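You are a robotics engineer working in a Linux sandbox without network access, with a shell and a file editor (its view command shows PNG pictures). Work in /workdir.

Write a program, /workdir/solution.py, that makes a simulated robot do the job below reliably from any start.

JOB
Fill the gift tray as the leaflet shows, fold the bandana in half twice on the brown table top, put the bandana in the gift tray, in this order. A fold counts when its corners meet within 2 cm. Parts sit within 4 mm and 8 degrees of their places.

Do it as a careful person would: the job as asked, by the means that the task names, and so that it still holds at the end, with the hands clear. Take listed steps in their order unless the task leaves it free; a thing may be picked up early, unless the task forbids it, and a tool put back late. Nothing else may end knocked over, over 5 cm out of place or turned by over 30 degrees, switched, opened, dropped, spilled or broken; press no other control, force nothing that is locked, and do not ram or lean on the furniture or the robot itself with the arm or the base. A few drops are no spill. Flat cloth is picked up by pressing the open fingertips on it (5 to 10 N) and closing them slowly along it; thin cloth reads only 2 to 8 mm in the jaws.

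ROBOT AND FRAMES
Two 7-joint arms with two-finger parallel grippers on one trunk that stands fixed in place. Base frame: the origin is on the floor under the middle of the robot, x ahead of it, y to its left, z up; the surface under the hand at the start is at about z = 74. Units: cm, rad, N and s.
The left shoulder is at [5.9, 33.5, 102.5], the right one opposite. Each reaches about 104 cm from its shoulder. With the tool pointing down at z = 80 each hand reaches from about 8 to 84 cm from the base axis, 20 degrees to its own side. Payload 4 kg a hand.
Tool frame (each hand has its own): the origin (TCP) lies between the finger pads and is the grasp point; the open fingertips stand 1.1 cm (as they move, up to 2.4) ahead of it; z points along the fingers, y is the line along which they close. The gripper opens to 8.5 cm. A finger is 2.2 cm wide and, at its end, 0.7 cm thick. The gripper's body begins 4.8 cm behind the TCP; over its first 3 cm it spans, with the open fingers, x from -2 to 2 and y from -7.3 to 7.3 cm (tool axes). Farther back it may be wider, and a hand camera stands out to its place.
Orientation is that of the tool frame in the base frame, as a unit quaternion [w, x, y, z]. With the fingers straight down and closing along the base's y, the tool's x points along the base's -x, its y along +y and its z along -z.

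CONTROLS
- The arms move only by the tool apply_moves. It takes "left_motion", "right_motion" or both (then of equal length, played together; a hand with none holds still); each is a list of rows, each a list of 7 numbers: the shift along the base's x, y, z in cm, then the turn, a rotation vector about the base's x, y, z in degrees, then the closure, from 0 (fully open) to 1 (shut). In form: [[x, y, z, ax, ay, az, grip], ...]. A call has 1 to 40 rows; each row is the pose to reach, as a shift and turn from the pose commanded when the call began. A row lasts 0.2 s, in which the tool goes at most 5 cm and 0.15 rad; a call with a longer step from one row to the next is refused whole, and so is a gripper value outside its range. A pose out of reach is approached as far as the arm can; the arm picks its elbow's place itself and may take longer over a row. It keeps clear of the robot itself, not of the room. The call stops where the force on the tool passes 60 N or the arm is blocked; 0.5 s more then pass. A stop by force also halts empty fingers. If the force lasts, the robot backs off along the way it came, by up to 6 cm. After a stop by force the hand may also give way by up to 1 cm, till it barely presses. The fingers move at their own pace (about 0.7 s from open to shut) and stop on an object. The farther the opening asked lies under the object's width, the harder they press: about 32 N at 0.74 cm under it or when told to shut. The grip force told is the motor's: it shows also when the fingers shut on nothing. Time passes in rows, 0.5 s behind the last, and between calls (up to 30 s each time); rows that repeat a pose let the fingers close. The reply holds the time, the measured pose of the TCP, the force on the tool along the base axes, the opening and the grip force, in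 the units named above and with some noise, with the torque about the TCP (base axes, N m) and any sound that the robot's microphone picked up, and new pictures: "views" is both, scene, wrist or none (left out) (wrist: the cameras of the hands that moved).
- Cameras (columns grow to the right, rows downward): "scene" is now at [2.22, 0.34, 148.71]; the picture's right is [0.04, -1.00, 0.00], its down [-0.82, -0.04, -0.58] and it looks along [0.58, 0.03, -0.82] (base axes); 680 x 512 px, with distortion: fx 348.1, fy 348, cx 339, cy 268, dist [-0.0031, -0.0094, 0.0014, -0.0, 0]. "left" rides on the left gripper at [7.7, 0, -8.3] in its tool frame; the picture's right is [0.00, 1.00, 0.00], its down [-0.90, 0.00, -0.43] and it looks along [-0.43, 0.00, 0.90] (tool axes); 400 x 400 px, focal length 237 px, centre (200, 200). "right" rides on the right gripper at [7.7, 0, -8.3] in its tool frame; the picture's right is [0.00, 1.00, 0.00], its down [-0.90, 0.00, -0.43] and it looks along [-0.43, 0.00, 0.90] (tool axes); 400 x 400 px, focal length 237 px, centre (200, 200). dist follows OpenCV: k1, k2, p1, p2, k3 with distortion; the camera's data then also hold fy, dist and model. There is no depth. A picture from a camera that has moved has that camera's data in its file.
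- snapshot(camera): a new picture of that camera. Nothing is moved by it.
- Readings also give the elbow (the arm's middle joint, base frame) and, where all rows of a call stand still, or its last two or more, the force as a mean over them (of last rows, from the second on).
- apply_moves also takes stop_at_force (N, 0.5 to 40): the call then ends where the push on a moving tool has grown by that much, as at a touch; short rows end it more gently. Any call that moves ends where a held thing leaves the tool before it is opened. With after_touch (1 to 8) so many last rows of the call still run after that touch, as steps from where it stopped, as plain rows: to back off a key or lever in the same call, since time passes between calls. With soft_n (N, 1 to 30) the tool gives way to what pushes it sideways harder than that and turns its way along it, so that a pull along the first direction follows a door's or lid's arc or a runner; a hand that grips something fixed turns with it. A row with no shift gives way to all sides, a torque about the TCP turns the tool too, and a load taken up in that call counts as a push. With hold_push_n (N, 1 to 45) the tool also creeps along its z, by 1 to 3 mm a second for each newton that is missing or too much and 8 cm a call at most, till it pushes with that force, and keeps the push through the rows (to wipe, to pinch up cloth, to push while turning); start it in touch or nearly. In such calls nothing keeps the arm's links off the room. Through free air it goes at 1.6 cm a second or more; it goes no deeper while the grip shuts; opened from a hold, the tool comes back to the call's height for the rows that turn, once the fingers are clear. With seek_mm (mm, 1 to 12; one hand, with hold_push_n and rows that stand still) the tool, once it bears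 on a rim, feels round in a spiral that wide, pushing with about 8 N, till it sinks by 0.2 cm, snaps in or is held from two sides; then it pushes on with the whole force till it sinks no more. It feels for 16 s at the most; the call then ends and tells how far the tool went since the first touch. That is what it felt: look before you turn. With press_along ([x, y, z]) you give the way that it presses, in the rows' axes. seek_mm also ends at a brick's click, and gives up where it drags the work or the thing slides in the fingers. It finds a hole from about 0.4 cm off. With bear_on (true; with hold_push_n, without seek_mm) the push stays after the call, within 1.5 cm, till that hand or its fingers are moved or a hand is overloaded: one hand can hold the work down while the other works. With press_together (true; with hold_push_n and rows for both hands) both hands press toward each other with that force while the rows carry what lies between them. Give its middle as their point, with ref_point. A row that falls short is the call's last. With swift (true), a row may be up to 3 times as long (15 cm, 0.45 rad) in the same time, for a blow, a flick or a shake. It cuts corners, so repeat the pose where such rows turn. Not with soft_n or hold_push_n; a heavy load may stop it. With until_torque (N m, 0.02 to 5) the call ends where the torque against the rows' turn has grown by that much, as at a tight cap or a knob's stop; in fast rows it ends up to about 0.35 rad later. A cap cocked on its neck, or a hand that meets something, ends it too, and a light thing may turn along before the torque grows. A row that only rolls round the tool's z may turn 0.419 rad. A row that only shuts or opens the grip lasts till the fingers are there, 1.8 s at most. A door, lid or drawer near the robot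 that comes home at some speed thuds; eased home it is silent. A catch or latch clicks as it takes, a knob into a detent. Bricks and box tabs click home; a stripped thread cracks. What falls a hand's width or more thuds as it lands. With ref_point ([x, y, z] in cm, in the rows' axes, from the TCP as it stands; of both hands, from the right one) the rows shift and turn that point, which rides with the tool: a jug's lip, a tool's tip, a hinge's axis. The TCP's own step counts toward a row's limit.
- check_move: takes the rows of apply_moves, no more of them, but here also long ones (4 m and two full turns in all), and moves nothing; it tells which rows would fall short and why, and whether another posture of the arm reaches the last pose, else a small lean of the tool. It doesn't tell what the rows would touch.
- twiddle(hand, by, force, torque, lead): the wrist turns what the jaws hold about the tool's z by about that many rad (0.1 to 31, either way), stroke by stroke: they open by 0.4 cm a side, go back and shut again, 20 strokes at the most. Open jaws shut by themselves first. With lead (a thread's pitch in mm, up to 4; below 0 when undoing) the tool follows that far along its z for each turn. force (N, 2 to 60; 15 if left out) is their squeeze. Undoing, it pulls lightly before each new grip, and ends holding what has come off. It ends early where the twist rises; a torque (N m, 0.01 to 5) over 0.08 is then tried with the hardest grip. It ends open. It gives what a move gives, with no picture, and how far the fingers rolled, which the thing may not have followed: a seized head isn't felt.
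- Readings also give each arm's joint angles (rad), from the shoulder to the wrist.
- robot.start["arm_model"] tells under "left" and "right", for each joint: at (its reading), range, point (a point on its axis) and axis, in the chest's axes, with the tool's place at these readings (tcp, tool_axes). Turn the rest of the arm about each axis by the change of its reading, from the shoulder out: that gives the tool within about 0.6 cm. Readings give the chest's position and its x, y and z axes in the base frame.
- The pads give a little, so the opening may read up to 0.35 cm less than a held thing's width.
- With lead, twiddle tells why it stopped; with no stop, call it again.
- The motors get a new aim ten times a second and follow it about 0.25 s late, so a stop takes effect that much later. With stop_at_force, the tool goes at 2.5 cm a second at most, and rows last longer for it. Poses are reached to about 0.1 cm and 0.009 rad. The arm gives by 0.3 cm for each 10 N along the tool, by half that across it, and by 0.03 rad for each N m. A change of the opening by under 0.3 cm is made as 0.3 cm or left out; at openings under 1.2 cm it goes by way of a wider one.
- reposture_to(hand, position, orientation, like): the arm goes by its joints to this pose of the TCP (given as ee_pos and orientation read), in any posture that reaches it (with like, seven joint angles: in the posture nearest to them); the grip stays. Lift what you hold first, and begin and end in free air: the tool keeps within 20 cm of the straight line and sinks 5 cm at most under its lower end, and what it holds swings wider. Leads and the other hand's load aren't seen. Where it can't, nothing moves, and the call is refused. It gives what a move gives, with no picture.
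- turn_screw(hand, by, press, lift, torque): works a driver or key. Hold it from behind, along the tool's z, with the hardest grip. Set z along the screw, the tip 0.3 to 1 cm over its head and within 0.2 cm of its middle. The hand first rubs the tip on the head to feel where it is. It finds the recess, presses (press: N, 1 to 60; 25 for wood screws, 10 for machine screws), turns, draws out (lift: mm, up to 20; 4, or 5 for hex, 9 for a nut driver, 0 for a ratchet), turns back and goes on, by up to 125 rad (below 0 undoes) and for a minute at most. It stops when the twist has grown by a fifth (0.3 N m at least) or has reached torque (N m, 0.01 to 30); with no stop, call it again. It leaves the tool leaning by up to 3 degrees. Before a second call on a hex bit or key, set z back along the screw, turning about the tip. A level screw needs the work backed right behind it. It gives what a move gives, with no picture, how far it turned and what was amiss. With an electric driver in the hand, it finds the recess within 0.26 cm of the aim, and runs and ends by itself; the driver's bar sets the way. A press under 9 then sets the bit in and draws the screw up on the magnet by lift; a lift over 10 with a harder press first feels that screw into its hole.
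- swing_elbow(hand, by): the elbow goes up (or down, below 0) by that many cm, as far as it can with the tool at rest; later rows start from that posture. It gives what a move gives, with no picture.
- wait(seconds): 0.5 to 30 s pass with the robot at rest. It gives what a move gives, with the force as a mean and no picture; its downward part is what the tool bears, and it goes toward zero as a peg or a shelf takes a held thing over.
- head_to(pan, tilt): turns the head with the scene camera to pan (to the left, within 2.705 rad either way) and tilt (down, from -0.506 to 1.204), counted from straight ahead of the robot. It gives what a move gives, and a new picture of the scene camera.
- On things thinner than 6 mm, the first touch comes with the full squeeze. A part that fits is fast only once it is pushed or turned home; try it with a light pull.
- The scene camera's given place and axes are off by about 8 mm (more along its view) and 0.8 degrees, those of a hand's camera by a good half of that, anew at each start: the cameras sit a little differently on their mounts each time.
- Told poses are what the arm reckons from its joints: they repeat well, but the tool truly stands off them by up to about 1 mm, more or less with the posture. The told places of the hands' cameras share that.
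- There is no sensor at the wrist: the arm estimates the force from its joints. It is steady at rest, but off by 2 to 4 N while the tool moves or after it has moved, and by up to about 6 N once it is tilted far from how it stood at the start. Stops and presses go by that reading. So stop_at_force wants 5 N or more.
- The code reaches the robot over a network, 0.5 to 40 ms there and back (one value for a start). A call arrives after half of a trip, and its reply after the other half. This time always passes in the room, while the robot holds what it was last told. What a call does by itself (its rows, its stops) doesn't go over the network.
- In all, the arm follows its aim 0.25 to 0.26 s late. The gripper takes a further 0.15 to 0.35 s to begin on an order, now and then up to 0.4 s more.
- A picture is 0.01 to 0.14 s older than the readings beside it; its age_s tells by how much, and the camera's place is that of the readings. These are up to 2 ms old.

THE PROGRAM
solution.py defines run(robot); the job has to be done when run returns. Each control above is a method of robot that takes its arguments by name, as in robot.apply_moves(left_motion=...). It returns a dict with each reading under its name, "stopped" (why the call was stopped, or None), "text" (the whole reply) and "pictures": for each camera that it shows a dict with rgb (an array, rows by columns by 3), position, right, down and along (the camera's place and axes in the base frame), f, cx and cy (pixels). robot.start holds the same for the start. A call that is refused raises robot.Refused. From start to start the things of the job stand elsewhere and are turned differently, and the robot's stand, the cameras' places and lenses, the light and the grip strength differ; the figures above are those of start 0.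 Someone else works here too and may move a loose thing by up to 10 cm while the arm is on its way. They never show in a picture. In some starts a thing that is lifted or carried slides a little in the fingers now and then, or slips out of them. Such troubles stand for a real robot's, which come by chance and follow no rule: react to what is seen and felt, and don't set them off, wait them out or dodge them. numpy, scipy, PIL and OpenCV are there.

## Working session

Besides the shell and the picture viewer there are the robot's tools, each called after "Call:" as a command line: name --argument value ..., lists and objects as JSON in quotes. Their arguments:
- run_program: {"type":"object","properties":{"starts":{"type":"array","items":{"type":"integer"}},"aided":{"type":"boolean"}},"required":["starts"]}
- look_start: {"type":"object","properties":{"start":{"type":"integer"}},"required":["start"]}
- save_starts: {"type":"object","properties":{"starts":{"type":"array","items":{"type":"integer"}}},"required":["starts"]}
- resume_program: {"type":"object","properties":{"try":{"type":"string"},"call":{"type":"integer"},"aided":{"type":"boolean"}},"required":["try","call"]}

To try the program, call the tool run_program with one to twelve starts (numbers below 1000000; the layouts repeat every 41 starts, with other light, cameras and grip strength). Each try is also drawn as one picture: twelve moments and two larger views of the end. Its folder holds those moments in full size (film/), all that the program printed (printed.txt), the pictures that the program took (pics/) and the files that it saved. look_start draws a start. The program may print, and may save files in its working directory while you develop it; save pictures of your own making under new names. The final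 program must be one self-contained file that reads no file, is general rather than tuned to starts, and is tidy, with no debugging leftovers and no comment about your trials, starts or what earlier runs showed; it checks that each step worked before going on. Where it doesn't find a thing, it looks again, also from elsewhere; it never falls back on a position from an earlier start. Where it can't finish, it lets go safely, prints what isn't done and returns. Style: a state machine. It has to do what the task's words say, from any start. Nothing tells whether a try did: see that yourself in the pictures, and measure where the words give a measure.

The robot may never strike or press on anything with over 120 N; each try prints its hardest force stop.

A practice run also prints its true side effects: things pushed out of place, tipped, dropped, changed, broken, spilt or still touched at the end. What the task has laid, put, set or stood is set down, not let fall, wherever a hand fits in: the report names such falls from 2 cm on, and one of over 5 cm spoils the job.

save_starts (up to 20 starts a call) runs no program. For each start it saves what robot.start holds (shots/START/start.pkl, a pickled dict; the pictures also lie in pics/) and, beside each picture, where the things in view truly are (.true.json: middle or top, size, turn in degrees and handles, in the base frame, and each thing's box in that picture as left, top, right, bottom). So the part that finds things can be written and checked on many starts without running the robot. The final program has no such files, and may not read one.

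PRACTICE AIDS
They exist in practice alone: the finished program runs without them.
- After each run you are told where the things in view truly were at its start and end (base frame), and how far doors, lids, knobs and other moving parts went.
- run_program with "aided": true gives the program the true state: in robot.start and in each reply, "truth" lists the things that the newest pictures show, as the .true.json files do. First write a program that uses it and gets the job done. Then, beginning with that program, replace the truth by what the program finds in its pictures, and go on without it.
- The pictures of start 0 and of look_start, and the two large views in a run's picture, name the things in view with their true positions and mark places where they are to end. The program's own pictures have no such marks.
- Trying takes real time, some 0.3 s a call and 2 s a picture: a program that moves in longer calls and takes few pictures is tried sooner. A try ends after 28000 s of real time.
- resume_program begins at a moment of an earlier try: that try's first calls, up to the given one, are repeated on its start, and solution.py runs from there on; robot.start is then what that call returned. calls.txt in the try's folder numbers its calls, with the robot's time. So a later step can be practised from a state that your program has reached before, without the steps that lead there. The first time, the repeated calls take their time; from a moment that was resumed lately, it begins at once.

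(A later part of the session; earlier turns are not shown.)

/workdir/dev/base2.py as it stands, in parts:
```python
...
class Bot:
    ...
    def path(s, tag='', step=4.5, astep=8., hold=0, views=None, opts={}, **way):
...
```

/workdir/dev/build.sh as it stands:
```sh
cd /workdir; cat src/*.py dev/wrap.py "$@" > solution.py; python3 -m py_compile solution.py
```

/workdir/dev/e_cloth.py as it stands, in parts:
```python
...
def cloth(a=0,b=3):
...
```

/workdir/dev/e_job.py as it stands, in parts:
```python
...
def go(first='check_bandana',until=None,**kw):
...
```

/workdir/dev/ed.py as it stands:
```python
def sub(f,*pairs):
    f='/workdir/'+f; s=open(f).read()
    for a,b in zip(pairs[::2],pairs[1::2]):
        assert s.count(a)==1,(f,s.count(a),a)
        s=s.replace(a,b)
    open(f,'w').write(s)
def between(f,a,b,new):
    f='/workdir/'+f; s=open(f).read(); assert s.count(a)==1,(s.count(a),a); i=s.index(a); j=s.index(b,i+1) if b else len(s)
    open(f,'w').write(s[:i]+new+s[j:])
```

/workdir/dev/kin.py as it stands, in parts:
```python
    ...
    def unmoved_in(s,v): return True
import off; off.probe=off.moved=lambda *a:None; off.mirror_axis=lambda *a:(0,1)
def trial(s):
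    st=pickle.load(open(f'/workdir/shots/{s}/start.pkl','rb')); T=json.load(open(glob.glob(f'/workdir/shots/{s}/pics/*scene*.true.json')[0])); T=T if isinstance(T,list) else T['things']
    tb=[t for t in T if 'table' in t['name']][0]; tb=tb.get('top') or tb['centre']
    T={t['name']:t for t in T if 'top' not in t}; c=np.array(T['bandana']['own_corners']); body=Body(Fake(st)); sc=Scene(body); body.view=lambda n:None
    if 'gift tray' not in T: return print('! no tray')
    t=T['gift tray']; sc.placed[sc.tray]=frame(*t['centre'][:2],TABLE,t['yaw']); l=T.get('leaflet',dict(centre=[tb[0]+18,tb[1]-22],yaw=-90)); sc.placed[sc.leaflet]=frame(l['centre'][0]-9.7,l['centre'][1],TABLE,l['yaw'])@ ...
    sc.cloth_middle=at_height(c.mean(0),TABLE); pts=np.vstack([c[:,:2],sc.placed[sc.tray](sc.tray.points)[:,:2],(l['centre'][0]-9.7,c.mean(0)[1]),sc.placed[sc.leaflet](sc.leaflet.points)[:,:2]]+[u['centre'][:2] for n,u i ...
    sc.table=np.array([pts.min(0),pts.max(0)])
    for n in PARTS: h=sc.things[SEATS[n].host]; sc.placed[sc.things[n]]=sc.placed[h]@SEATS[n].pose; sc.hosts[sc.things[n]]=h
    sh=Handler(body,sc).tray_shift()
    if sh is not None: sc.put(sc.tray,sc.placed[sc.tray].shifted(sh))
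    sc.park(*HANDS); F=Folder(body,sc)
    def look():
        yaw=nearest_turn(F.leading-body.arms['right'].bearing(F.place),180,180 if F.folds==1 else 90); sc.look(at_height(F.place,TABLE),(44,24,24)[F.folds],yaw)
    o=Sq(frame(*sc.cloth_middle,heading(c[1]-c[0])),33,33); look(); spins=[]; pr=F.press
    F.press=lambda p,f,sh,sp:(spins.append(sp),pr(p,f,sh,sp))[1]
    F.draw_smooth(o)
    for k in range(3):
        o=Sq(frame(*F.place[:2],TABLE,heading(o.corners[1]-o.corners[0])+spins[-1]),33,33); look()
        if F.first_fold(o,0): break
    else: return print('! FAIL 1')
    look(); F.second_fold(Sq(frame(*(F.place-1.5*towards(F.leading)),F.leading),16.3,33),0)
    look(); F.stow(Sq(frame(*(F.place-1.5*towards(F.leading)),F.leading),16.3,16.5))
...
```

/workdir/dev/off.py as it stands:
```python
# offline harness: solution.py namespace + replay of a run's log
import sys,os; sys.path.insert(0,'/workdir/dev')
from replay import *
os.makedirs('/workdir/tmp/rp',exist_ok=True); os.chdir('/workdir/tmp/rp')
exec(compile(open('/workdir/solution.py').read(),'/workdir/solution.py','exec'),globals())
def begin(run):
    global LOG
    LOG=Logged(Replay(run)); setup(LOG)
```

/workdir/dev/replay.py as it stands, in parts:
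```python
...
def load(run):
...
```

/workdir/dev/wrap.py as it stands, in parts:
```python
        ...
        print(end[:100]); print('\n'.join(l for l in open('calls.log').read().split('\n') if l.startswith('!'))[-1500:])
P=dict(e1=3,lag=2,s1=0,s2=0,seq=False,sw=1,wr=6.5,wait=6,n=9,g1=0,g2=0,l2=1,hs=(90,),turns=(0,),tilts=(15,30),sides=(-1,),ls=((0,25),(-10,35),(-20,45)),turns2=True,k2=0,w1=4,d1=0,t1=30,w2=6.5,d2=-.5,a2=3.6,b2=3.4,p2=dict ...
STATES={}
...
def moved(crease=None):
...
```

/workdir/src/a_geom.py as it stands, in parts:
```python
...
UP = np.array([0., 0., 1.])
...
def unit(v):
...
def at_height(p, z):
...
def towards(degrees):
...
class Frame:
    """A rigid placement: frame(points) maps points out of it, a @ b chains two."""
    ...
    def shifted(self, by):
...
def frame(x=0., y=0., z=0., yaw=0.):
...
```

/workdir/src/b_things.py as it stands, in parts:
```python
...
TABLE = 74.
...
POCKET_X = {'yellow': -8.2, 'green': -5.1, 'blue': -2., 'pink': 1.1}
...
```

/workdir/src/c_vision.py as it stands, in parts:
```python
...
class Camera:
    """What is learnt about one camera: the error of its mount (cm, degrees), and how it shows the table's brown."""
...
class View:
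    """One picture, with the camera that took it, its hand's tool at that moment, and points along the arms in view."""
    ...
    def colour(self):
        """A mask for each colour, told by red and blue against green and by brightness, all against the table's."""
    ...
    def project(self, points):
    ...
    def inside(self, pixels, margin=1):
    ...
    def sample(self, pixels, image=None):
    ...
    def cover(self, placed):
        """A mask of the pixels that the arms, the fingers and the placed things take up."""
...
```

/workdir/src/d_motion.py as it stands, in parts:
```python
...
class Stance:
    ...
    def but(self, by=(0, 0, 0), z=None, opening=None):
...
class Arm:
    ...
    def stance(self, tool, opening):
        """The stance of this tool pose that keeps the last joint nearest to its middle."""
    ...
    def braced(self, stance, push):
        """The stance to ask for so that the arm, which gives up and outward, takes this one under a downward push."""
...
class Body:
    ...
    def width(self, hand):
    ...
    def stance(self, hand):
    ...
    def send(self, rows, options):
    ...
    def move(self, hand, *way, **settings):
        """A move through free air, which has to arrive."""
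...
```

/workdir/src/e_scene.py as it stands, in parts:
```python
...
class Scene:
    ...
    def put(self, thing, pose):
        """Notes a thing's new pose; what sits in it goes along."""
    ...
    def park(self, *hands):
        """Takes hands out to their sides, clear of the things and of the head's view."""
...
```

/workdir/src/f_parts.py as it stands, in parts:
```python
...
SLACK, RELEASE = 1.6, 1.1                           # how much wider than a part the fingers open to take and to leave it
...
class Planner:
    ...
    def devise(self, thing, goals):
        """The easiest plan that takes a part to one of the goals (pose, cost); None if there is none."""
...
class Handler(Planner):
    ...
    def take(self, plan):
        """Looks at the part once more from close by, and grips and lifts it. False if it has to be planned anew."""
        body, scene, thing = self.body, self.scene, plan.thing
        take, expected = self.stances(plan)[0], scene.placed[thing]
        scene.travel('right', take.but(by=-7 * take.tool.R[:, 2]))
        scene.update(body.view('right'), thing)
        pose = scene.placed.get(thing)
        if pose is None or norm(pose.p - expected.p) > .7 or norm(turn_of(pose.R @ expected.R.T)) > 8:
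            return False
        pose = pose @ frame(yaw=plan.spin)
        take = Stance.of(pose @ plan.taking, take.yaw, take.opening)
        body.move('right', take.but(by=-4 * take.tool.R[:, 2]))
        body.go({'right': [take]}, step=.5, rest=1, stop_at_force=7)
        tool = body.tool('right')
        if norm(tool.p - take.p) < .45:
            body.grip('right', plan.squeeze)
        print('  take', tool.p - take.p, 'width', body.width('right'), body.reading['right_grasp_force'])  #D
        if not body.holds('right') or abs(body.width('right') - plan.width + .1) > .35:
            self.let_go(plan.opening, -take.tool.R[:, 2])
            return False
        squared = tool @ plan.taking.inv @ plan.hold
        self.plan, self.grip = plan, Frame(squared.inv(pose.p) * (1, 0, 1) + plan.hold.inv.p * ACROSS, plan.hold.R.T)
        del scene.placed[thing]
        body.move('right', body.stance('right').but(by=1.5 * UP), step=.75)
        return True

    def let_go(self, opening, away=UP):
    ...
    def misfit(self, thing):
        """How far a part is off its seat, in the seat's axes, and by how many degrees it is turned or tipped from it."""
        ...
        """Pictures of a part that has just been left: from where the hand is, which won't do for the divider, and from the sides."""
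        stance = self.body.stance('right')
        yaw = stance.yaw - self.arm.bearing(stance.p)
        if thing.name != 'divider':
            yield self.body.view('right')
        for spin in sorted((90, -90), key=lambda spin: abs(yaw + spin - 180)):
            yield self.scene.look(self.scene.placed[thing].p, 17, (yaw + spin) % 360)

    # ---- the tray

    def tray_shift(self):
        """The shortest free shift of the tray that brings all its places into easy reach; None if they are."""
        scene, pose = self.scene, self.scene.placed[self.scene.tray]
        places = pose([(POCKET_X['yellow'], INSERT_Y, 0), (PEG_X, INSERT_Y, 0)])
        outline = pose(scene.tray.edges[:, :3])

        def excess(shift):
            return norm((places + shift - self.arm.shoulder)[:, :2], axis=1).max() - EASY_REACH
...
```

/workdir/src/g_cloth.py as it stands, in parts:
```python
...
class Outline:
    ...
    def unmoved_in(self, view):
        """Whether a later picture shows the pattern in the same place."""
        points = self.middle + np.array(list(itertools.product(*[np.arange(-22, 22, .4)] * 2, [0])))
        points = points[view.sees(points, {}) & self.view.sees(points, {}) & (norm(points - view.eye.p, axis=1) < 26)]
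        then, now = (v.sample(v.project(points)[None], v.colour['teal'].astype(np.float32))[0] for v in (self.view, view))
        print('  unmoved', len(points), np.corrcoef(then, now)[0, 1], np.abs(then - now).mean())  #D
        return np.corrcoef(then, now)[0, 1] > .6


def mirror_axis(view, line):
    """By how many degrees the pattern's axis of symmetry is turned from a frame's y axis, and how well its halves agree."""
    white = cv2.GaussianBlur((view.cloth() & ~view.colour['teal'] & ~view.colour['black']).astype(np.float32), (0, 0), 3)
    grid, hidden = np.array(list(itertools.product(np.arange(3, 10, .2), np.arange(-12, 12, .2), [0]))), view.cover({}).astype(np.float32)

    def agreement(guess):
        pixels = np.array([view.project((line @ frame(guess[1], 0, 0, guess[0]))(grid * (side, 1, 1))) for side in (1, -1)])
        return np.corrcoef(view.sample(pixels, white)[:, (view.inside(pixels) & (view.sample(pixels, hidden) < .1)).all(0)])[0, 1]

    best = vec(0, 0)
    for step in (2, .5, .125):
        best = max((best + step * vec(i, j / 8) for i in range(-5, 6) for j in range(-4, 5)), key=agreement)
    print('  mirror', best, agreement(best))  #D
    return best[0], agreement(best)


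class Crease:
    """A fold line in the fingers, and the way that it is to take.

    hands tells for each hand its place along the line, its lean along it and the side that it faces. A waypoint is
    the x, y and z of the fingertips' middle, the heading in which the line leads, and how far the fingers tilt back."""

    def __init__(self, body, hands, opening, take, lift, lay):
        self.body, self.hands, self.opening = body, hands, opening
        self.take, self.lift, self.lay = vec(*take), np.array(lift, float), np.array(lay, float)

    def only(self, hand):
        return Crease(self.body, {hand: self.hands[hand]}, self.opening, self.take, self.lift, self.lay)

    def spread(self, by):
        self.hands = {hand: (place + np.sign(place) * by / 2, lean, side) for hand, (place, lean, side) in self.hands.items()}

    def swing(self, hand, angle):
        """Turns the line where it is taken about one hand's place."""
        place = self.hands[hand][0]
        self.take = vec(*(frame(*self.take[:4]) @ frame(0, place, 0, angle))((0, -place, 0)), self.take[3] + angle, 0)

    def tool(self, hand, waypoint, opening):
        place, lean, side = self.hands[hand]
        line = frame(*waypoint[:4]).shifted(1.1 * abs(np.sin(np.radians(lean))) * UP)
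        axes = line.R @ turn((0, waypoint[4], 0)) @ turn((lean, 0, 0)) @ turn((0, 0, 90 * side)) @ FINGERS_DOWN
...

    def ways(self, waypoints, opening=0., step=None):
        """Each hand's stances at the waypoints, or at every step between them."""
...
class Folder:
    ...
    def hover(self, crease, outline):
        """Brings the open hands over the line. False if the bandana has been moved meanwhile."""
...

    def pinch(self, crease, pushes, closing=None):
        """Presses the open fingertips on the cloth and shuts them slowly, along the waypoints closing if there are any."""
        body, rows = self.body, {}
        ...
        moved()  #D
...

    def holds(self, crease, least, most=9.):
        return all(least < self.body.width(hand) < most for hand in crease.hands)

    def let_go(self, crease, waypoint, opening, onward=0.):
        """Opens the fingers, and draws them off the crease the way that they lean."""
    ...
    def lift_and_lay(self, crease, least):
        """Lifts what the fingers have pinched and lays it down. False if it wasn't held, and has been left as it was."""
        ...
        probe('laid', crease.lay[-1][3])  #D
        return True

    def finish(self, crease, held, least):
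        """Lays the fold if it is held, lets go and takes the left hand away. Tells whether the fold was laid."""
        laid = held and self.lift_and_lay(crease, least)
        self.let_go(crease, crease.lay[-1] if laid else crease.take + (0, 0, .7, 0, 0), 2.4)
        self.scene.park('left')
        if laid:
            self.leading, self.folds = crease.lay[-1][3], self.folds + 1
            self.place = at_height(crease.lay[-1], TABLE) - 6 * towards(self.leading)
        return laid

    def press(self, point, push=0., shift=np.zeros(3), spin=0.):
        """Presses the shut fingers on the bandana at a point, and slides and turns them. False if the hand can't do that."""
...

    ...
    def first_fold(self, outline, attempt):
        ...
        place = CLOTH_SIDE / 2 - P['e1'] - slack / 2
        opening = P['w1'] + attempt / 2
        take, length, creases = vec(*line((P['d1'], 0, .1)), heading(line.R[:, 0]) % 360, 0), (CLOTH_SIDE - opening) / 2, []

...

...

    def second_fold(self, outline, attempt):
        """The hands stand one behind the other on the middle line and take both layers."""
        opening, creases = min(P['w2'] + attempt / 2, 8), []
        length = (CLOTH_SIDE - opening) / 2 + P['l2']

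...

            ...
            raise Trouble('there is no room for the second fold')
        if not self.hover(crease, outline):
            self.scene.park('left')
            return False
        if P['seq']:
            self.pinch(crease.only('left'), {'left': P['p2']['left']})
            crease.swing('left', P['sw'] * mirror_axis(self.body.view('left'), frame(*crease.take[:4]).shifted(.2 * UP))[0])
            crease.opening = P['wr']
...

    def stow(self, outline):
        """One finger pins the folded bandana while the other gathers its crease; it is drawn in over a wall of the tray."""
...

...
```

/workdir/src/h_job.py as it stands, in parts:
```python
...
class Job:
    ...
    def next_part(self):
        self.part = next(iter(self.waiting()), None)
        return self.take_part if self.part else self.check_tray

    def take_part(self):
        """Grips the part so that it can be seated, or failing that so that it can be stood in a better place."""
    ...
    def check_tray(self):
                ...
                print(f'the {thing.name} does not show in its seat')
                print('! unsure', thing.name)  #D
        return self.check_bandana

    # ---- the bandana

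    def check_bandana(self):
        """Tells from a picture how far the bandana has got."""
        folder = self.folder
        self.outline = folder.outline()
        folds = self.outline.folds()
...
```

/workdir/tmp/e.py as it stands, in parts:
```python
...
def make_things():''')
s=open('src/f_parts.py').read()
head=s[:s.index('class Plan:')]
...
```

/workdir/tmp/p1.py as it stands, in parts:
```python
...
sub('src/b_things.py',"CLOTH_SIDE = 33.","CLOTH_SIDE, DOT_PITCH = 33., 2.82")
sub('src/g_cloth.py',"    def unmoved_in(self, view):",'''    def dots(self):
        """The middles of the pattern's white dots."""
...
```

Call:
resume_program --try "085_start6" --call 177 --aided true

```text
start 6: the program ran to its end; ended at 423 s after 48 calls; force stops 0; side effects: none; picture: runs/089_start6/film.png
truly, at the start (base frame, cm): gift tray middle [46.6, -37.0, 75.5], turned -1.0 degrees; divider bar middle [63.5, -8.4, 75.8], turned -95.0 degrees; velvet insert middle [74.1, -13.0, 77.3], turned 92.0 degrees; yellow miniature middle [48.3, -6.3, 76.5], turned -13.0 degrees; green miniature middle [37.8, 6.6, 76.5], turned -37.0 degrees; blue miniature middle [56.2, -19.3, 76.5], turned 51.0 degrees; pink miniature middle [56.2, -8.5, 76.5], turned 29.0 degrees; hand cream pot middle [58.0, 2.3, 75.6], turned -145.0 degrees; gold scarf ring middle [66.6, -24.9, 74.7], turned 102.0 degrees; silver scarf ring middle [48.9, -13.6, 74.7], turned 138.0 degrees; bandana middle [55.3, 28.9, 74.2], its own corners [[36.1, 41.3, 74.2], [42.3, 10.2, 74.1], [74.4, 15.6, 74.3], [68.5, 48.1, 74.1]], 94% lying open; brown table top top [70.5, -3.0, 74.0], turned -90.0 degrees; gift tray top [46.6, -40.8, 74.4], turned -1.0 degrees
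truly, at the end (base frame, cm): gift tray middle [47.0, -36.5, 75.5], turned -1.0 degrees; divider bar middle [47.1, -29.7, 76.2], turned 179.0 degrees; velvet insert middle [47.6, -25.6, 77.7], turned -1.0 degrees; pink miniature middle [48.7, -25.6, 79.1], turned -1.0 degrees; hand cream pot middle [52.4, -25.6, 78.2], turned -139.0 degrees; gold scarf ring middle [56.0, -25.6, 78.9], turned 102.0 degrees; bandana middle [52.4, 13.6, 74.4], its own corners [[61.4, 20.5, 74.1], [58.8, 23.1, 74.1], [59.2, 22.4, 74.1], [61.9, 20.1, 74.1]], 28% lying open; brown table top top [70.5, -3.0, 74.0], turned -90.0 degrees; gift tray top [46.9, -40.3, 74.4], turned -1.0 degrees
ok
! job old(6); go(until='stow_bandana',e1=2,w1=3.5)
! seen0 pairs 31.7(6.2 -31.1 -0.1) 32.6(32.1 5.4 0.2) top 76.0
! draw [55.64 28.72] -79 [56.7   7.03] -92 [12.07  8.62]
! seen0 pairs 32.8(0.4 -32.8 -0.1) 32.8(32.8 0.8 -0.1) top 75.5 0.0
! crease 2.6 [-14.56   0.     1.  ] [14.56  0.   -1.  ] [ 55.57   8.23 180.87] [ 54.   4. 180.]
! pinch at 16.3 16.4 -16.6 -16.5 in 1.4 1.3 1.3 1.3 tilt -0.24 w 0.27 0.27
! hang pairs 0.8(0.8 0.2 0.2) 1.1(1.0 -0.3 0.4) top 91.7 0.27 0.27
! laid pairs 0.4(0.3 -0.1 0.3) 0.4(0.4 0.0 0.2) top 76.2 0.27 0.27
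! seen1 pairs 0.4(0.3 -0.1 0.3) 0.4(0.4 0.0 0.2) top 75.1
! crease 4.7 [ 4.82  0.   -1.  ] [-5.02 25.    1.  ] [ 60.81   4.71 270.77] [ 52.     8.   270.77]
! pinch at -16.1 17.4 17.5 -16.1 in 3.8 2.0 2.2 4.2 tilt 0.15 w 0.41 0.27
! mirror -7.8 0.83
! hang 4.8 al 0.5 -0.3 -1.0 0.8 sd -0.9 1.5 0.8 -1.5 z 1.2 -1.7 -1.4 1.9 top 92.4 0.36 0.27
! laid 4.3 al -1.0 1.6 0.9 -1.4 sd -1.1 1.5 1.1 -1.6 top 77.5 0.41 0.27
! seenNone 4.3 al -1.0 1.6 0.9 -1.4 sd -1.1 1.5 1.1 -1.6 top 75.9
! untidy [16.52 16.69 18.66 19.04]
! END insert 0.41 0.05 -0.00 | cloth 4.3 at 4.5 54.1 top 75.9 real 400
```

```bash
cd /workdir; grep -n 'STATE' -B1 runs/089_start6/calls.log | cut -c1-100; head -3 runs/089_start6/calls.txt; tail -2 runs/089_start6/calls.txt; python - <<'E'
import pickle; print({k:v['name'] for k,v in pickle.load(open('/workdir/runs/089_start6/states.pkl','rb')).items()})
E
sed -i 's/P=dict(e1=3,/P=dict(e1=2,/; s/w1=4,/w1=3.5,/' dev/wrap.py; sh dev/build.sh dev/e_job.py
```

```text
1-! job old(6); go(until='stow_bandana',e1=2,w1=3.5)
2:STATE check_bandana None 0
--
8-! seen0 pairs 31.7(6.2 -31.1 -0.1) 32.6(32.1 5.4 0.2) top 76.0
9:STATE draw_bandana None 0
--
12-! draw [55.64 28.72] -79 [56.7   7.03] -92 [12.07  8.62]
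13:STATE check_bandana None 1
--
19-! seen0 pairs 32.8(0.4 -32.8 -0.1) 32.8(32.8 0.8 -0.1) top 75.5 0.0
20:STATE fold_once None 0
--
44-24 repos t368.9 r189 hand=left[-0.41  0.34  0.86  1.71 -0.27  1.22  0.3 ] 
45:STATE check_bandana None 0
--
51-! seen1 pairs 0.4(0.3 -0.1 0.3) 0.4(0.4 0.0 0.2) top 75.1
52:STATE fold_again None 0
--
80-45 repos t420.1 r396 hand=left[-0.43  0.33  0.85  1.71 -0.27  1.22  0.3 ] 
81:STATE check_bandana None 0
--
89-! untidy [16.52 16.69 18.66 19.04]
90:STATE stop None 0
1 7.6 s reposture_to
2 14.7 s reposture_to
3 15.8 s head_to
224 423.3 s snapshot
225 423.4 s snapshot
{0: 'check_bandana', 3: 'draw_bandana', 5: 'check_bandana', 8: 'fold_once', 24: 'check_bandana', 27: 'fold_again', 45: 'check_bandana', 48: 'stop'}
```

```bash
cd /workdir; S="state('089_start6',24); go(until='stow_bandana',"; printf '%s\n' "${S}d2=.1,w2=6)" "${S}d2=.1,w2=6,p2=dict(left=15,right=15),lag=0)" > tmp/queue.txt
```

```text
(no output)
```

Call:
resume_program --try "089_start6" --call 201 --aided true

```text
start 6: the program ran to its end; ended at 420 s after 25 calls; force stops 0; side effects: none; picture: runs/090_start6/film.png
truly, at the start (base frame, cm): gift tray middle [46.6, -37.0, 75.5], turned -1.0 degrees; divider bar middle [63.5, -8.4, 75.8], turned -95.0 degrees; velvet insert middle [74.1, -13.0, 77.3], turned 92.0 degrees; yellow miniature middle [48.3, -6.3, 76.5], turned -13.0 degrees; green miniature middle [37.8, 6.6, 76.5], turned -37.0 degrees; blue miniature middle [56.2, -19.3, 76.5], turned 51.0 degrees; pink miniature middle [56.2, -8.5, 76.5], turned 29.0 degrees; hand cream pot middle [58.0, 2.3, 75.6], turned -145.0 degrees; gold scarf ring middle [66.6, -24.9, 74.7], turned 102.0 degrees; silver scarf ring middle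 [48.9, -13.6, 74.7], turned 138.0 degrees; bandana middle [55.3, 28.9, 74.2], its own corners [[36.1, 41.3, 74.2], [42.3, 10.2, 74.1], [74.4, 15.6, 74.3], [68.5, 48.1, 74.1]], 94% lying open; brown table top top [70.5, -3.0, 74.0], turned -90.0 degrees; gift tray top [46.6, -40.8, 74.4], turned -1.0 degrees
truly, at the end (base frame, cm): gift tray middle [47.0, -36.5, 75.5], turned -1.0 degrees; divider bar middle [47.1, -29.7, 76.2], turned 179.0 degrees; velvet insert middle [47.6, -25.6, 77.7], turned -1.0 degrees; yellow miniature middle [39.4, -25.5, 79.1], turned -1.0 degrees; green miniature middle [42.5, -25.5, 79.1], turned -1.0 degrees; blue miniature middle [45.5, -25.6, 79.1], turned -1.0 degrees; pink miniature middle [48.7, -25.6, 79.1], turned -1.0 degrees; hand cream pot middle [52.4, -25.6, 78.2], turned -139.0 degrees; gold scarf ring middle [56.0, -25.6, 78.9], turned 102.0 degrees; silver scarf ring middle [56.0, -25.6, 80.4], turned 144.0 degrees; bandana middle [52.9, 13.8, 74.4], its own corners [[60.8, 21.9, 74.3], [60.7, 21.7, 74.1], [61.2, 21.0, 74.1], [61.0, 21.9, 74.6]], 26% lying open; brown table top top [70.5, -3.0, 74.0], turned -90.0 degrees
ok
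! job state('089_start6',24); go(until='stow_bandana',d2=.1,w2=6)
! seen1 pairs 0.4(0.3 -0.1 0.3) 0.4(0.4 0.0 0.2) top 75.1
! crease 4.8 [ 4.81  0.   -1.  ] [-5.01 25.    1.  ] [ 60.83   4.12 270.66] [ 52.     8.   270.66]
! pinch at -16.7 16.8 16.9 -16.7 in 2.7 2.7 2.9 2.8 tilt 0.23 w 0.36 0.36
! mirror -0.4 0.97
! hang 1.7 al 0.4 -0.0 -1.0 0.7 sd 0.2 0.1 -0.1 -0.2 top 93.1 0.36 0.36
! laid 1.0 al 0.3 0.1 -0.6 0.2 sd 0.1 0.2 -0.2 -0.1 top 77.5 0.36 0.36
! seen2 1.0 al 0.3 0.1 -0.6 0.3 sd 0.1 0.2 -0.3 -0.1 top 76.0
! END insert 0.41 0.05 -0.00 | cloth 1.0 at 5.0 54.3 top 76.0 real 186
```

Call:
resume_program --try "089_start6" --call 201 --aided true

```text
start 6: the program ran to its end; ended at 416 s after 25 calls; force stops 0; side effects: none; picture: runs/091_start6/film.png
truly, at the start (base frame, cm): gift tray middle [46.6, -37.0, 75.5], turned -1.0 degrees; divider bar middle [63.5, -8.4, 75.8], turned -95.0 degrees; velvet insert middle [74.1, -13.0, 77.3], turned 92.0 degrees; yellow miniature middle [48.3, -6.3, 76.5], turned -13.0 degrees; green miniature middle [37.8, 6.6, 76.5], turned -37.0 degrees; blue miniature middle [56.2, -19.3, 76.5], turned 51.0 degrees; pink miniature middle [56.2, -8.5, 76.5], turned 29.0 degrees; hand cream pot middle [58.0, 2.3, 75.6], turned -145.0 degrees; gold scarf ring middle [66.6, -24.9, 74.7], turned 102.0 degrees; silver scarf ring middle [48.9, -13.6, 74.7], turned 138.0 degrees; bandana middle [55.3, 28.9, 74.2], its own corners [[36.1, 41.3, 74.2], [42.3, 10.2, 74.1], [74.4, 15.6, 74.3], [68.5, 48.1, 74.1]], 94% lying open; brown table top top [70.5, -3.0, 74.0], turned -90.0 degrees; gift tray top [46.6, -40.8, 74.4], turned -1.0 degrees
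truly, at the end (base frame, cm): gift tray middle [47.0, -36.5, 75.5], turned -1.0 degrees; divider bar middle [47.1, -29.7, 76.2], turned 179.0 degrees; velvet insert middle [47.6, -25.6, 77.7], turned -1.0 degrees; yellow miniature middle [39.4, -25.5, 79.1], turned -1.0 degrees; green miniature middle [42.5, -25.5, 79.1], turned -1.0 degrees; blue miniature middle [45.5, -25.6, 79.1], turned -1.0 degrees; pink miniature middle [48.7, -25.6, 79.1], turned -1.0 degrees; hand cream pot middle [52.4, -25.6, 78.2], turned -139.0 degrees; gold scarf ring middle [56.0, -25.6, 78.9], turned 102.0 degrees; silver scarf ring middle [56.0, -25.6, 80.4], turned 144.0 degrees; bandana middle [52.7, 13.7, 74.4], its own corners [[60.5, 22.1, 74.2], [60.5, 21.8, 74.1], [60.9, 21.0, 74.1], [60.8, 21.9, 74.6]], 25% lying open; brown table top top [70.5, -3.0, 74.0], turned -90.0 degrees
ok
! job state('089_start6',24); go(until='stow_bandana',d2=.1,w2=6,p2=dict(left=15,right=15),lag=0)
! seen1 pairs 0.4(0.3 -0.1 0.3) 0.4(0.4 0.0 0.2) top 75.1
! crease 4.8 [ 4.79  0.   -1.  ] [-4.99 25.    1.  ] [ 60.9    4.13 270.79] [ 52.     8.   270.79]
! pinch at -16.7 16.8 16.9 -16.7 in 2.7 2.9 3.0 3.0 tilt -0.04 w 0.36 0.41
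! mirror -0.6 0.93
! hang 2.1 al 0.4 0.2 -1.4 0.7 sd 0.2 0.1 -0.1 -0.2 top 93.0 0.36 0.41
! laid 1.3 al 0.5 0.1 -0.7 0.2 sd 0.2 0.2 -0.3 -0.1 top 77.6 0.36 0.36
! seen2 1.2 al 0.4 0.1 -0.7 0.2 sd 0.2 0.2 -0.2 -0.1 top 76.1
! END insert 0.41 0.05 -0.00 | cloth 1.2 at 4.8 54.2 top 76.1 real 183
```

```bash
cd /workdir; cat > tmp/t4.py <<'E'
import sys,re; sys.path.insert(0,'/workdir/dev')
from off import *
import off
st=pickle.load(open('/workdir/tmp/state_6.pkl','rb'))
def view(L,i):
    r=L[i][2]; h=L[i][1]['camera']; j=max(k for k in range(i+1) if h+'_ee_pos' in L[k][2]); q=L[j][2]; w,x,y,z=q[h+'_orientation']
    c=Camera(); c.mount,c.calibrated,c.brown=st['cams'][h]
    return View(r['pictures'][h],c,Frame(q[h+'_ee_pos'],Rotation.from_quat([x,y,z,w]).as_matrix()),q[h+'_gripper_width'])
if __name__=='__main__':
  for run in ('085','086','087','088','089','090','091'):
    L=load(run+'_start6'); lines=open(f'/workdir/runs/{run}_start6/calls.log').read().split('\n')
    for k,l in enumerate(lines):
        if l.startswith('! crease'): take=[float(x) for x in re.findall(r'\[([^\]]*)\]',l)[-2].split()]
        if l.startswith('! pinch') and len(l.split(' w ')[1].split())==2:
            i=int(lines[k-1].split()[0]); print(run,l)
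            for j in (i,i+1):
                if L[j][0]=='snapshot':
                    v=view(L,j); line=frame(take[0],take[1],TABLE+.2,take[2]); print('    ',L[j][1]['camera'],end=''); mirror_axis(v,line)
E
python tmp/t4.py
```

```text
085 ! pinch at 16.5 16.3 -16.2 -16.6 in 1.8 1.6 3.1 1.4 tilt 0.18 w 0.2 0.2
     right  mirror [-6.62 -0.7 ] 0.7726068932100528
085 ! pinch at -15.9 17.2 17.6 -16.1 in 2.2 3.1 3.6 2.4 tilt -0.02 w 0.36 0.36
     right  mirror [ 0.25 -1.11] 0.7249037187516654
     left  mirror [1.   0.69] 0.9225833597432163
086 ! pinch at 16.3 16.3 -16.6 -16.5 in 2.9 1.2 1.4 1.3 tilt -0.25 w 0.2 0.2
     right  mirror [-2.75 -0.66] 0.9987866983217821
087 ! pinch at 16.3 16.4 -16.6 -16.5 in 3.0 1.1 1.4 1.4 tilt -0.00 w 0.2 0.2
     right  mirror [-3.12 -0.7 ] 0.9995554826100617
     left  mirror [8.12 1.19] 0.5907573791261593
087 ! pinch at 16.0 16.4 -16.8 -16.3 in 2.7 1.2 1.3 1.2 tilt -0.08 w 0.24 0.2
     right  mirror [-3.   -0.78] 0.9985503801753627
     left  mirror [10.88  1.31] 0.8524391921903886
087 ! pinch at 15.7 16.5 -16.6 -16.3 in 3.0 2.6 2.7 2.8 tilt -0.16 w 0.24 0.24
     right  mirror [-3.75 -0.92] 0.9992811246061909
     left  mirror [-2.25 -0.56] 0.9685496869409729
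087 ! pinch at 16.4 16.6 -16.6 -16.3 in 2.4 1.5 1.3 1.4 tilt 0.08 w 0.24 0.24
     right  mirror [-2.62 -0.66] 0.999651134440838
     left  mirror [-1.   -0.73] 0.9993541283246647
087 ! pinch at 16.1 16.6 -16.5 -16.0 in 1.0 1.5 1.3 0.7 tilt 0.00 w 0.24 0.24
     right  mirror [-2.38 -0.58] 0.999025240644939
     left  mirror [ 0.25 -0.61] 0.9983696324196721
087 ! pinch at 15.7 16.4 -16.5 -15.6 in 3.0 2.5 2.7 2.1 tilt 0.24 w 0.24 0.24
     right  mirror [-3.   -0.64] 0.9991982797035673
     left  mirror [-0.62 -0.75] 0.9988654273049937
088 ! pinch at 16.3 16.5 -16.5 -16.5 in 2.4 2.5 2.7 2.4 tilt 0.32 w 0.32 0.32
     right  mirror [-2.   -0.42] 0.9993214472721611
088 ! pinch at -16.1 17.2 17.5 -16.2 in 2.6 3.3 3.7 3.0 tilt -0.07 w 0.36 0.36
     right  mirror [1.12 0.31] 0.8476886082557408
     left  mirror [2.25 1.11] 0.9856656915455544
089 ! pinch at 16.3 16.4 -16.6 -16.5 in 1.4 1.3 1.3 1.3 tilt -0.24 w 0.27 0.27
     right  mirror [-1.88 -0.47] 0.9993644168979889
089 ! pinch at -16.1 17.4 17.5 -16.1 in 3.8 2.0 2.2 4.2 tilt 0.15 w 0.41 0.27
     right  mirror [-7.5   0.61] 0.6509271182798352
     left  mirror [-7.75 -0.53] 0.8453457468170198
090 ! pinch at -16.7 16.8 16.9 -16.7 in 2.7 2.7 2.9 2.8 tilt 0.23 w 0.36 0.36
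     right  mirror [-0.25 -0.03] 0.9986982337791984
     left  mirror [-0.38  0.59] 0.969323631151755
091 ! pinch at -16.7 16.8 16.9 -16.7 in 2.7 2.9 3.0 3.0 tilt -0.04 w 0.36 0.41
     right  mirror [-0.62 -0.08] 0.990408140844774
     left  mirror [-0.62  0.55] 0.9306634004672572
numpy/lib/_function_base_impl.py:3065: RuntimeWarning: invalid value encountered in divide
  c /= stddev[:, None]
numpy/lib/_function_base_impl.py:3066: RuntimeWarning: invalid value encountered in divide
  c /= stddev[None, :]
```

```bash
cd /workdir; python - <<'E'
import sys; sys.path.insert(0,'dev')
from ed import *
f='src/g_cloth.py'
between(f,'def mirror_axis','class Crease','''def likeness(a, b):
    return unit(a - a.mean()) @ unit(b - b.mean()) if len(a) else 0.


def symmetry(view, line, most):
    """How well the pattern's two halves agree about a frame's y axis, which may be turned by most degrees."""
    white = cv2.GaussianBlur((view.cloth() & ~view.colour['teal'] & ~view.colour['black']).astype(np.float32), (0, 0), 3)
    grid, hidden = np.array(list(itertools.product(np.arange(3, 10, .25), np.arange(-14, 14, .25), [0]))), view.cover({}).astype(np.float32)

    def agreement(angle, shift):
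        pixels = np.array([view.project((line @ frame(shift, 0, 0, angle))(grid * (side, 1, 1))) for side in (1, -1)])
        return likeness(*view.sample(pixels, white)[:, (view.inside(pixels) & (view.sample(pixels, hidden) < .1)).all(0)])

    best = max(itertools.product(np.linspace(-most, most, 9), np.arange(-1, 1.01, .05)), key=lambda guess: agreement(*guess))
    print('! sym %.1f %.2f %.2f' % (*best, agreement(*best)))  #D
    return agreement(*best)


''')
sub(f,'''np.corrcoef(then, now)[0, 1], np.abs(then - now).mean())  #D
        return np.corrcoef(then, now)[0, 1] > .6''','''likeness(then, now))  #D
        return likeness(then, now) > .6''')
between(f,'    def only(self','    def spread','')
between(f,'    def swing(self','    def tool(self','')
between(f,'    def pinch(self','    def holds(','''    def knead(self, crease, pushes, waypoints, openings):
        """Presses the fingertips on the cloth and takes them slowly through the openings, along the waypoints."""
        rows = {}
        for hand, push in pushes.items():
            way = [crease.ways([waypoint], opening)[hand][0] for waypoint, opening in zip(waypoints, openings)]
            pressing = [self.body.arms[hand].braced(stance, push) for stance in way]
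            before = P['lag'] * (hand == 'right')  #D
            after = P['lag'] - before  #D
            rows[hand] = ([pressing[0].but(by=.03 * push * UP)] + pressing[:1] * (2 + before) + pressing + pressing[-1:] * (1 + after)
                          + [way[-1].but(by=.3 * UP)] * 2)
        self.body.send(rows, {})

    def pinch(self, crease, pushes, closing=None):
        """Gathers the cloth between the fingers, which shut along the waypoints closing if there are any."""
        closing = closing or [crease.take] * 9
        self.body.go(crease.ways([closing[0] + (0, 0, .8, 0, 0)], crease.opening), step=2)
        moved()  #D
        self.knead(crease, pushes, closing, np.linspace(crease.opening, 0, len(closing)))
        moved(crease)  #D

    def even(self, crease, most):
        """Whether each hand's picture shows that it has gathered as much cloth from one side as from the other."""
        line = frame(*crease.take[:4])
        return min(symmetry(self.body.view(hand), line @ frame(0, place, .2), most) for hand, (place, _, _) in crease.hands.items()) > .9

''')
between(f,'    def finish(self','    def press(','''    def finish(self, crease, held, least, slack=0.):
        """Lays the fold if it is well held, or else strokes the pinch out again; then takes the left hand away."""
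        if held and self.lift_and_lay(crease.spread(slack), least):
            self.let_go(crease.spread(slack), crease.lay[-1], 2.4)
            self.leading, self.folds = crease.lay[-1][3], self.folds + 1
            self.place = at_height(crease.lay[-1], TABLE) - 6 * towards(self.leading)
        else:
            print('! undo', [self.body.width(hand) for hand in crease.hands])  #D
            self.knead(crease, dict.fromkeys(crease.hands, 8), [crease.take] * 6, np.linspace(0, crease.opening + .8, 6))
            self.let_go(crease, crease.take + (0, 0, 1, 0, 0), crease.opening + .8)
        self.scene.park('left')

''')
sub(f,'''        self.hands = {hand: (place + np.sign(place) * by / 2, lean, side) for hand, (place, lean, side) in self.hands.items()}
''','''        """The same with the hands farther apart."""
        hands = {hand: (place + np.sign(place) * by / 2, lean, side) for hand, (place, lean, side) in self.hands.items()}
        return Crease(self.body, hands, self.opening, self.take, self.lift, self.lay)
''',
"opening = P['w1'] + attempt / 2","opening = (P['w1'], 5.7)[attempt % 2]",
'''            self.scene.park('left')
            return False
        self.pinch(crease, {'left': 8, 'right': 8})
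        crease.spread(slack + P['s1'])
        return self.finish(crease, self.holds(crease, .12), .12)''','''            return self.scene.park('left')
        self.pinch(crease, {'left': 8, 'right': 8})
        self.finish(crease, self.holds(crease, .12) and (attempt > 3 or self.even(crease, 4)), .12, slack)''',
"opening, creases = min(P['w2'] + attempt / 2, 8), []","opening, creases = P['w2'] + (0, -.4, .4)[attempt % 3], []")
between(f,'''        if not self.hover(crease, outline):
            self.scene.park('left')
            return False
        if P['seq']''','    def stow(','''        if not self.hover(crease, outline):
            return self.scene.park('left')
        self.pinch(crease, P['p2'])
        self.finish(crease, self.holds(crease, .26, .7) and (attempt > 3 or self.even(crease, 2)), .26)

''')
sub('dev/wrap.py',"w2=6.5,d2=-.5","w2=6,d2=0")
f='src/f_parts.py'
sub(f,'''        """Looks at the part once more from close by, and grips and lifts it. False if it has to be planned anew."""''','''        """Looks at the part once more from close by, and grips it. False if it has to be planned anew."""''',
'''        del scene.placed[thing]
        body.move('right', body.stance('right').but(by=1.5 * UP), step=.75)
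        return True
''','''        return True

    def lift(self):
        del self.scene.placed[self.plan.thing]
        self.body.move('right', self.body.stance('right').but(by=1.5 * UP), step=.75)
''','''    # ---- the tray
''','''    def centre_insert(self):
        """Slides the insert to its place, by a part that sits in it."""
        scene = self.scene
        for thing in [scene.things[name] for name in ('pot', *POCKET_X)]:
            plan = self.devise(thing, [(scene.placed[thing] @ frame(yaw=spin), 0) for spin in thing.spins])
            if plan and self.take(plan):
                shift = -1.2 * self.misfit(scene.insert)[0][0] * scene.placed[scene.tray].R[:, 0]
                self.body.move('right', self.body.stance('right').but(by=shift), step=.1, rest=1)
                scene.put(scene.insert, scene.placed[scene.insert].shifted(shift))
                return self.let_go(plan.width + RELEASE)

    # ---- the tray
''')
f='src/h_job.py'
sub(f,'''            return self.take_part
        return self.seat_part if''','''            return self.take_part
        handler.lift()
        return self.seat_part if''','''                print('! unsure', thing.name)  #D
        return self.check_bandana
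''','''                print('! unsure', thing.name)  #D
        off_centre = abs(self.handler.misfit(self.scene.insert)[0][0]) > P['off']
        return self.centre_insert if off_centre and self.attempt < 3 else self.check_bandana

    def centre_insert(self):
        print('! centre', self.handler.misfit(self.scene.insert)[0])  #D
        self.handler.centre_insert()
        return self.check_tray
''')
sub('dev/wrap.py',"P=dict(","P=dict(off=.27,")
E
sh dev/build.sh; sed -i 's/mirror_axis(v,line)/[symmetry(v,line@frame(0,pl[L[j][1]["camera"]=="right"]),4 if abs(pl[0])>8 else 2)]/; s/^        if l.startswith(.! crease.): take=.*/&; pl=[float(x.split()[0]) for x in re.findall(r"\\[([^\\]]*)\\]",l)[:2]]/' tmp/t4.py; time python tmp/t4.py | cut -c1-90; sed -i 's/; off.mirror_axis=lambda \*a:(0,1)/; off.symmetry=lambda *a:1/; s/if F.first_fold(o,0): break/F.first_fold(o,0)\n        if F.folds: break/' dev/kin.py; python dev/kin.py 4 14
```

```text
085 ! pinch at 16.5 16.3 -16.2 -16.6 in 1.8 1.6 3.1 1.4 tilt 0.18 w 0.2 0.2
     right! sym -4.0 0.40 0.32
085 ! pinch at -15.9 17.2 17.6 -16.1 in 2.2 3.1 3.6 2.4 tilt -0.02 w 0.36 0.36
     right! sym 0.5 -1.00 0.68
     left! sym 1.0 0.60 0.92
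086 ! pinch at 16.3 16.3 -16.6 -16.5 in 2.9 1.2 1.4 1.3 tilt -0.25 w 0.2 0.2
     right! sym -3.0 0.00 0.98
087 ! pinch at 16.3 16.4 -16.6 -16.5 in 3.0 1.1 1.4 1.4 tilt -0.00 w 0.2 0.2
     right! sym -3.0 0.05 0.91
     left! sym -1.0 -1.00 0.79
087 ! pinch at 16.0 16.4 -16.8 -16.3 in 2.7 1.2 1.3 1.2 tilt -0.08 w 0.24 0.2
     right! sym -3.0 -0.05 0.95
     left! sym -1.0 -1.00 0.71
087 ! pinch at 15.7 16.5 -16.6 -16.3 in 3.0 2.6 2.7 2.8 tilt -0.16 w 0.24 0.24
     right! sym -4.0 -0.05 0.91
     left! sym -3.0 -1.00 0.76
087 ! pinch at 16.4 16.6 -16.6 -16.3 in 2.4 1.5 1.3 1.4 tilt 0.08 w 0.24 0.24
     right! sym -3.0 0.05 0.99
     left! sym -1.0 -1.00 0.90
087 ! pinch at 16.1 16.6 -16.5 -16.0 in 1.0 1.5 1.3 0.7 tilt 0.00 w 0.24 0.24
     right! sym -3.0 -1.00 0.96
     left! sym 0.0 -0.60 0.95
087 ! pinch at 15.7 16.4 -16.5 -15.6 in 3.0 2.5 2.7 2.1 tilt 0.24 w 0.24 0.24
     right! sym -3.0 0.10 0.92
     left! sym -1.0 -0.95 0.97
088 ! pinch at 16.3 16.5 -16.5 -16.5 in 2.4 2.5 2.7 2.4 tilt 0.32 w 0.32 0.32
     right! sym -2.0 0.10 0.97
088 ! pinch at -16.1 17.2 17.5 -16.2 in 2.6 3.3 3.7 3.0 tilt -0.07 w 0.36 0.36
     right! sym 1.0 0.40 0.85
     left! sym 2.0 0.95 0.97
089 ! pinch at 16.3 16.4 -16.6 -16.5 in 1.4 1.3 1.3 1.3 tilt -0.24 w 0.27 0.27
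     right! sym -2.0 0.05 0.95
089 ! pinch at -16.1 17.4 17.5 -16.1 in 3.8 2.0 2.2 4.2 tilt 0.15 w 0.41 0.27
     right! sym -2.0 1.00 0.25
     left! sym -2.0 -0.35 0.19
090 ! pinch at -16.7 16.8 16.9 -16.7 in 2.7 2.7 2.9 2.8 tilt 0.23 w 0.36 0.36
     right! sym 0.0 -0.05 1.00
     left! sym -0.5 0.65 0.96
091 ! pinch at -16.7 16.8 16.9 -16.7 in 2.7 2.9 3.0 3.0 tilt -0.04 w 0.36 0.41
     right! sym -0.5 -0.10 0.99
     left! sym -0.5 0.60 0.93
4 4s draw [53 27] -87 [53 5] -89 [0 0] | 5 [-14 0 1] [14 0 -1] [53 5 180] [46 4 180] | 3 [4 0 -1] [-4 25 1] [53 4 270] [52 8 270] | 1 [0 0 -1] [52 12 -90] [51 -44 -77]
14 5s draw [71 18] -90 [71 5] -93 [13 6] | 3 [-14 0 1] [14 0 -1] [71 5 176] [54 4 180] | 7 [4 10 -1] [-4 35 1] [61 4 270] [62 8 270] | 4 [0 15 1] [62 12 -90] [70 -53 -179]
real	0m15.145s
user	0m14.674s
sys	0m0.177s
```

```bash
cd /workdir; python - <<'E'
import sys; sys.path.insert(0,'dev')
from ed import *
f='src/g_cloth.py'
sub(f,'''    best = max(itertools.product(np.linspace(-most, most, 9), np.arange(-1, 1.01, .05)), key=lambda guess: agreement(*guess))
''','''    best = 0, 0
    for scale in (1, .2):
        angles, shifts = np.clip(best[0] + scale * np.linspace(-most, most, 11), -most, most), best[1] + scale * np.linspace(-1.2, 1.2, 13)
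        best = max(itertools.product(angles, shifts), key=lambda guess: agreement(*guess))
''',"in crease.hands.items()) > .9","in crease.hands.items()) > .88")
E
sed -i 's/w1=3.5/w1=3.2/' dev/wrap.py; sh dev/build.sh; python tmp/t4.py | grep sym | tr -s ' ' | tr '\n' ' '
```

```text
 right! sym -4.0 0.40 0.32  right! sym 0.2 -1.12 0.73  left! sym 1.0 0.60 0.93  right! sym -3.0 0.00 0.98  right! sym -3.0 0.04 0.92  left! sym -0.6 -1.32 0.93  right! sym -3.2 -0.04 0.96  left! sym -1.0 -1.32 0.84  right! sym -4.0 -0.04 0.91  left! sym -2.6 -1.16 0.84  right! sym -3.0 0.04 0.99  left! sym -1.3 -1.04 0.92  right! sym -2.7 0.04 0.98  left! sym 0.0 -0.56 0.95  right! sym -3.4 0.16 0.94  left! sym -1.3 -0.96 0.99  right! sym -2.2 0.12 0.98  right! sym 1.1 0.40 0.85  left! sym 2.0 0.96 0.97  right! sym -2.1 -1.24 0.96  right! sym -2.0 -1.20 0.30  left! sym -2.0 -0.36 0.19  right! sym -0.2 -0.04 1.00  left! sym -0.3 0.64 0.97  right! sym -0.6 -0.12 0.99  left! sym -0.6 0.60 0.93 
```

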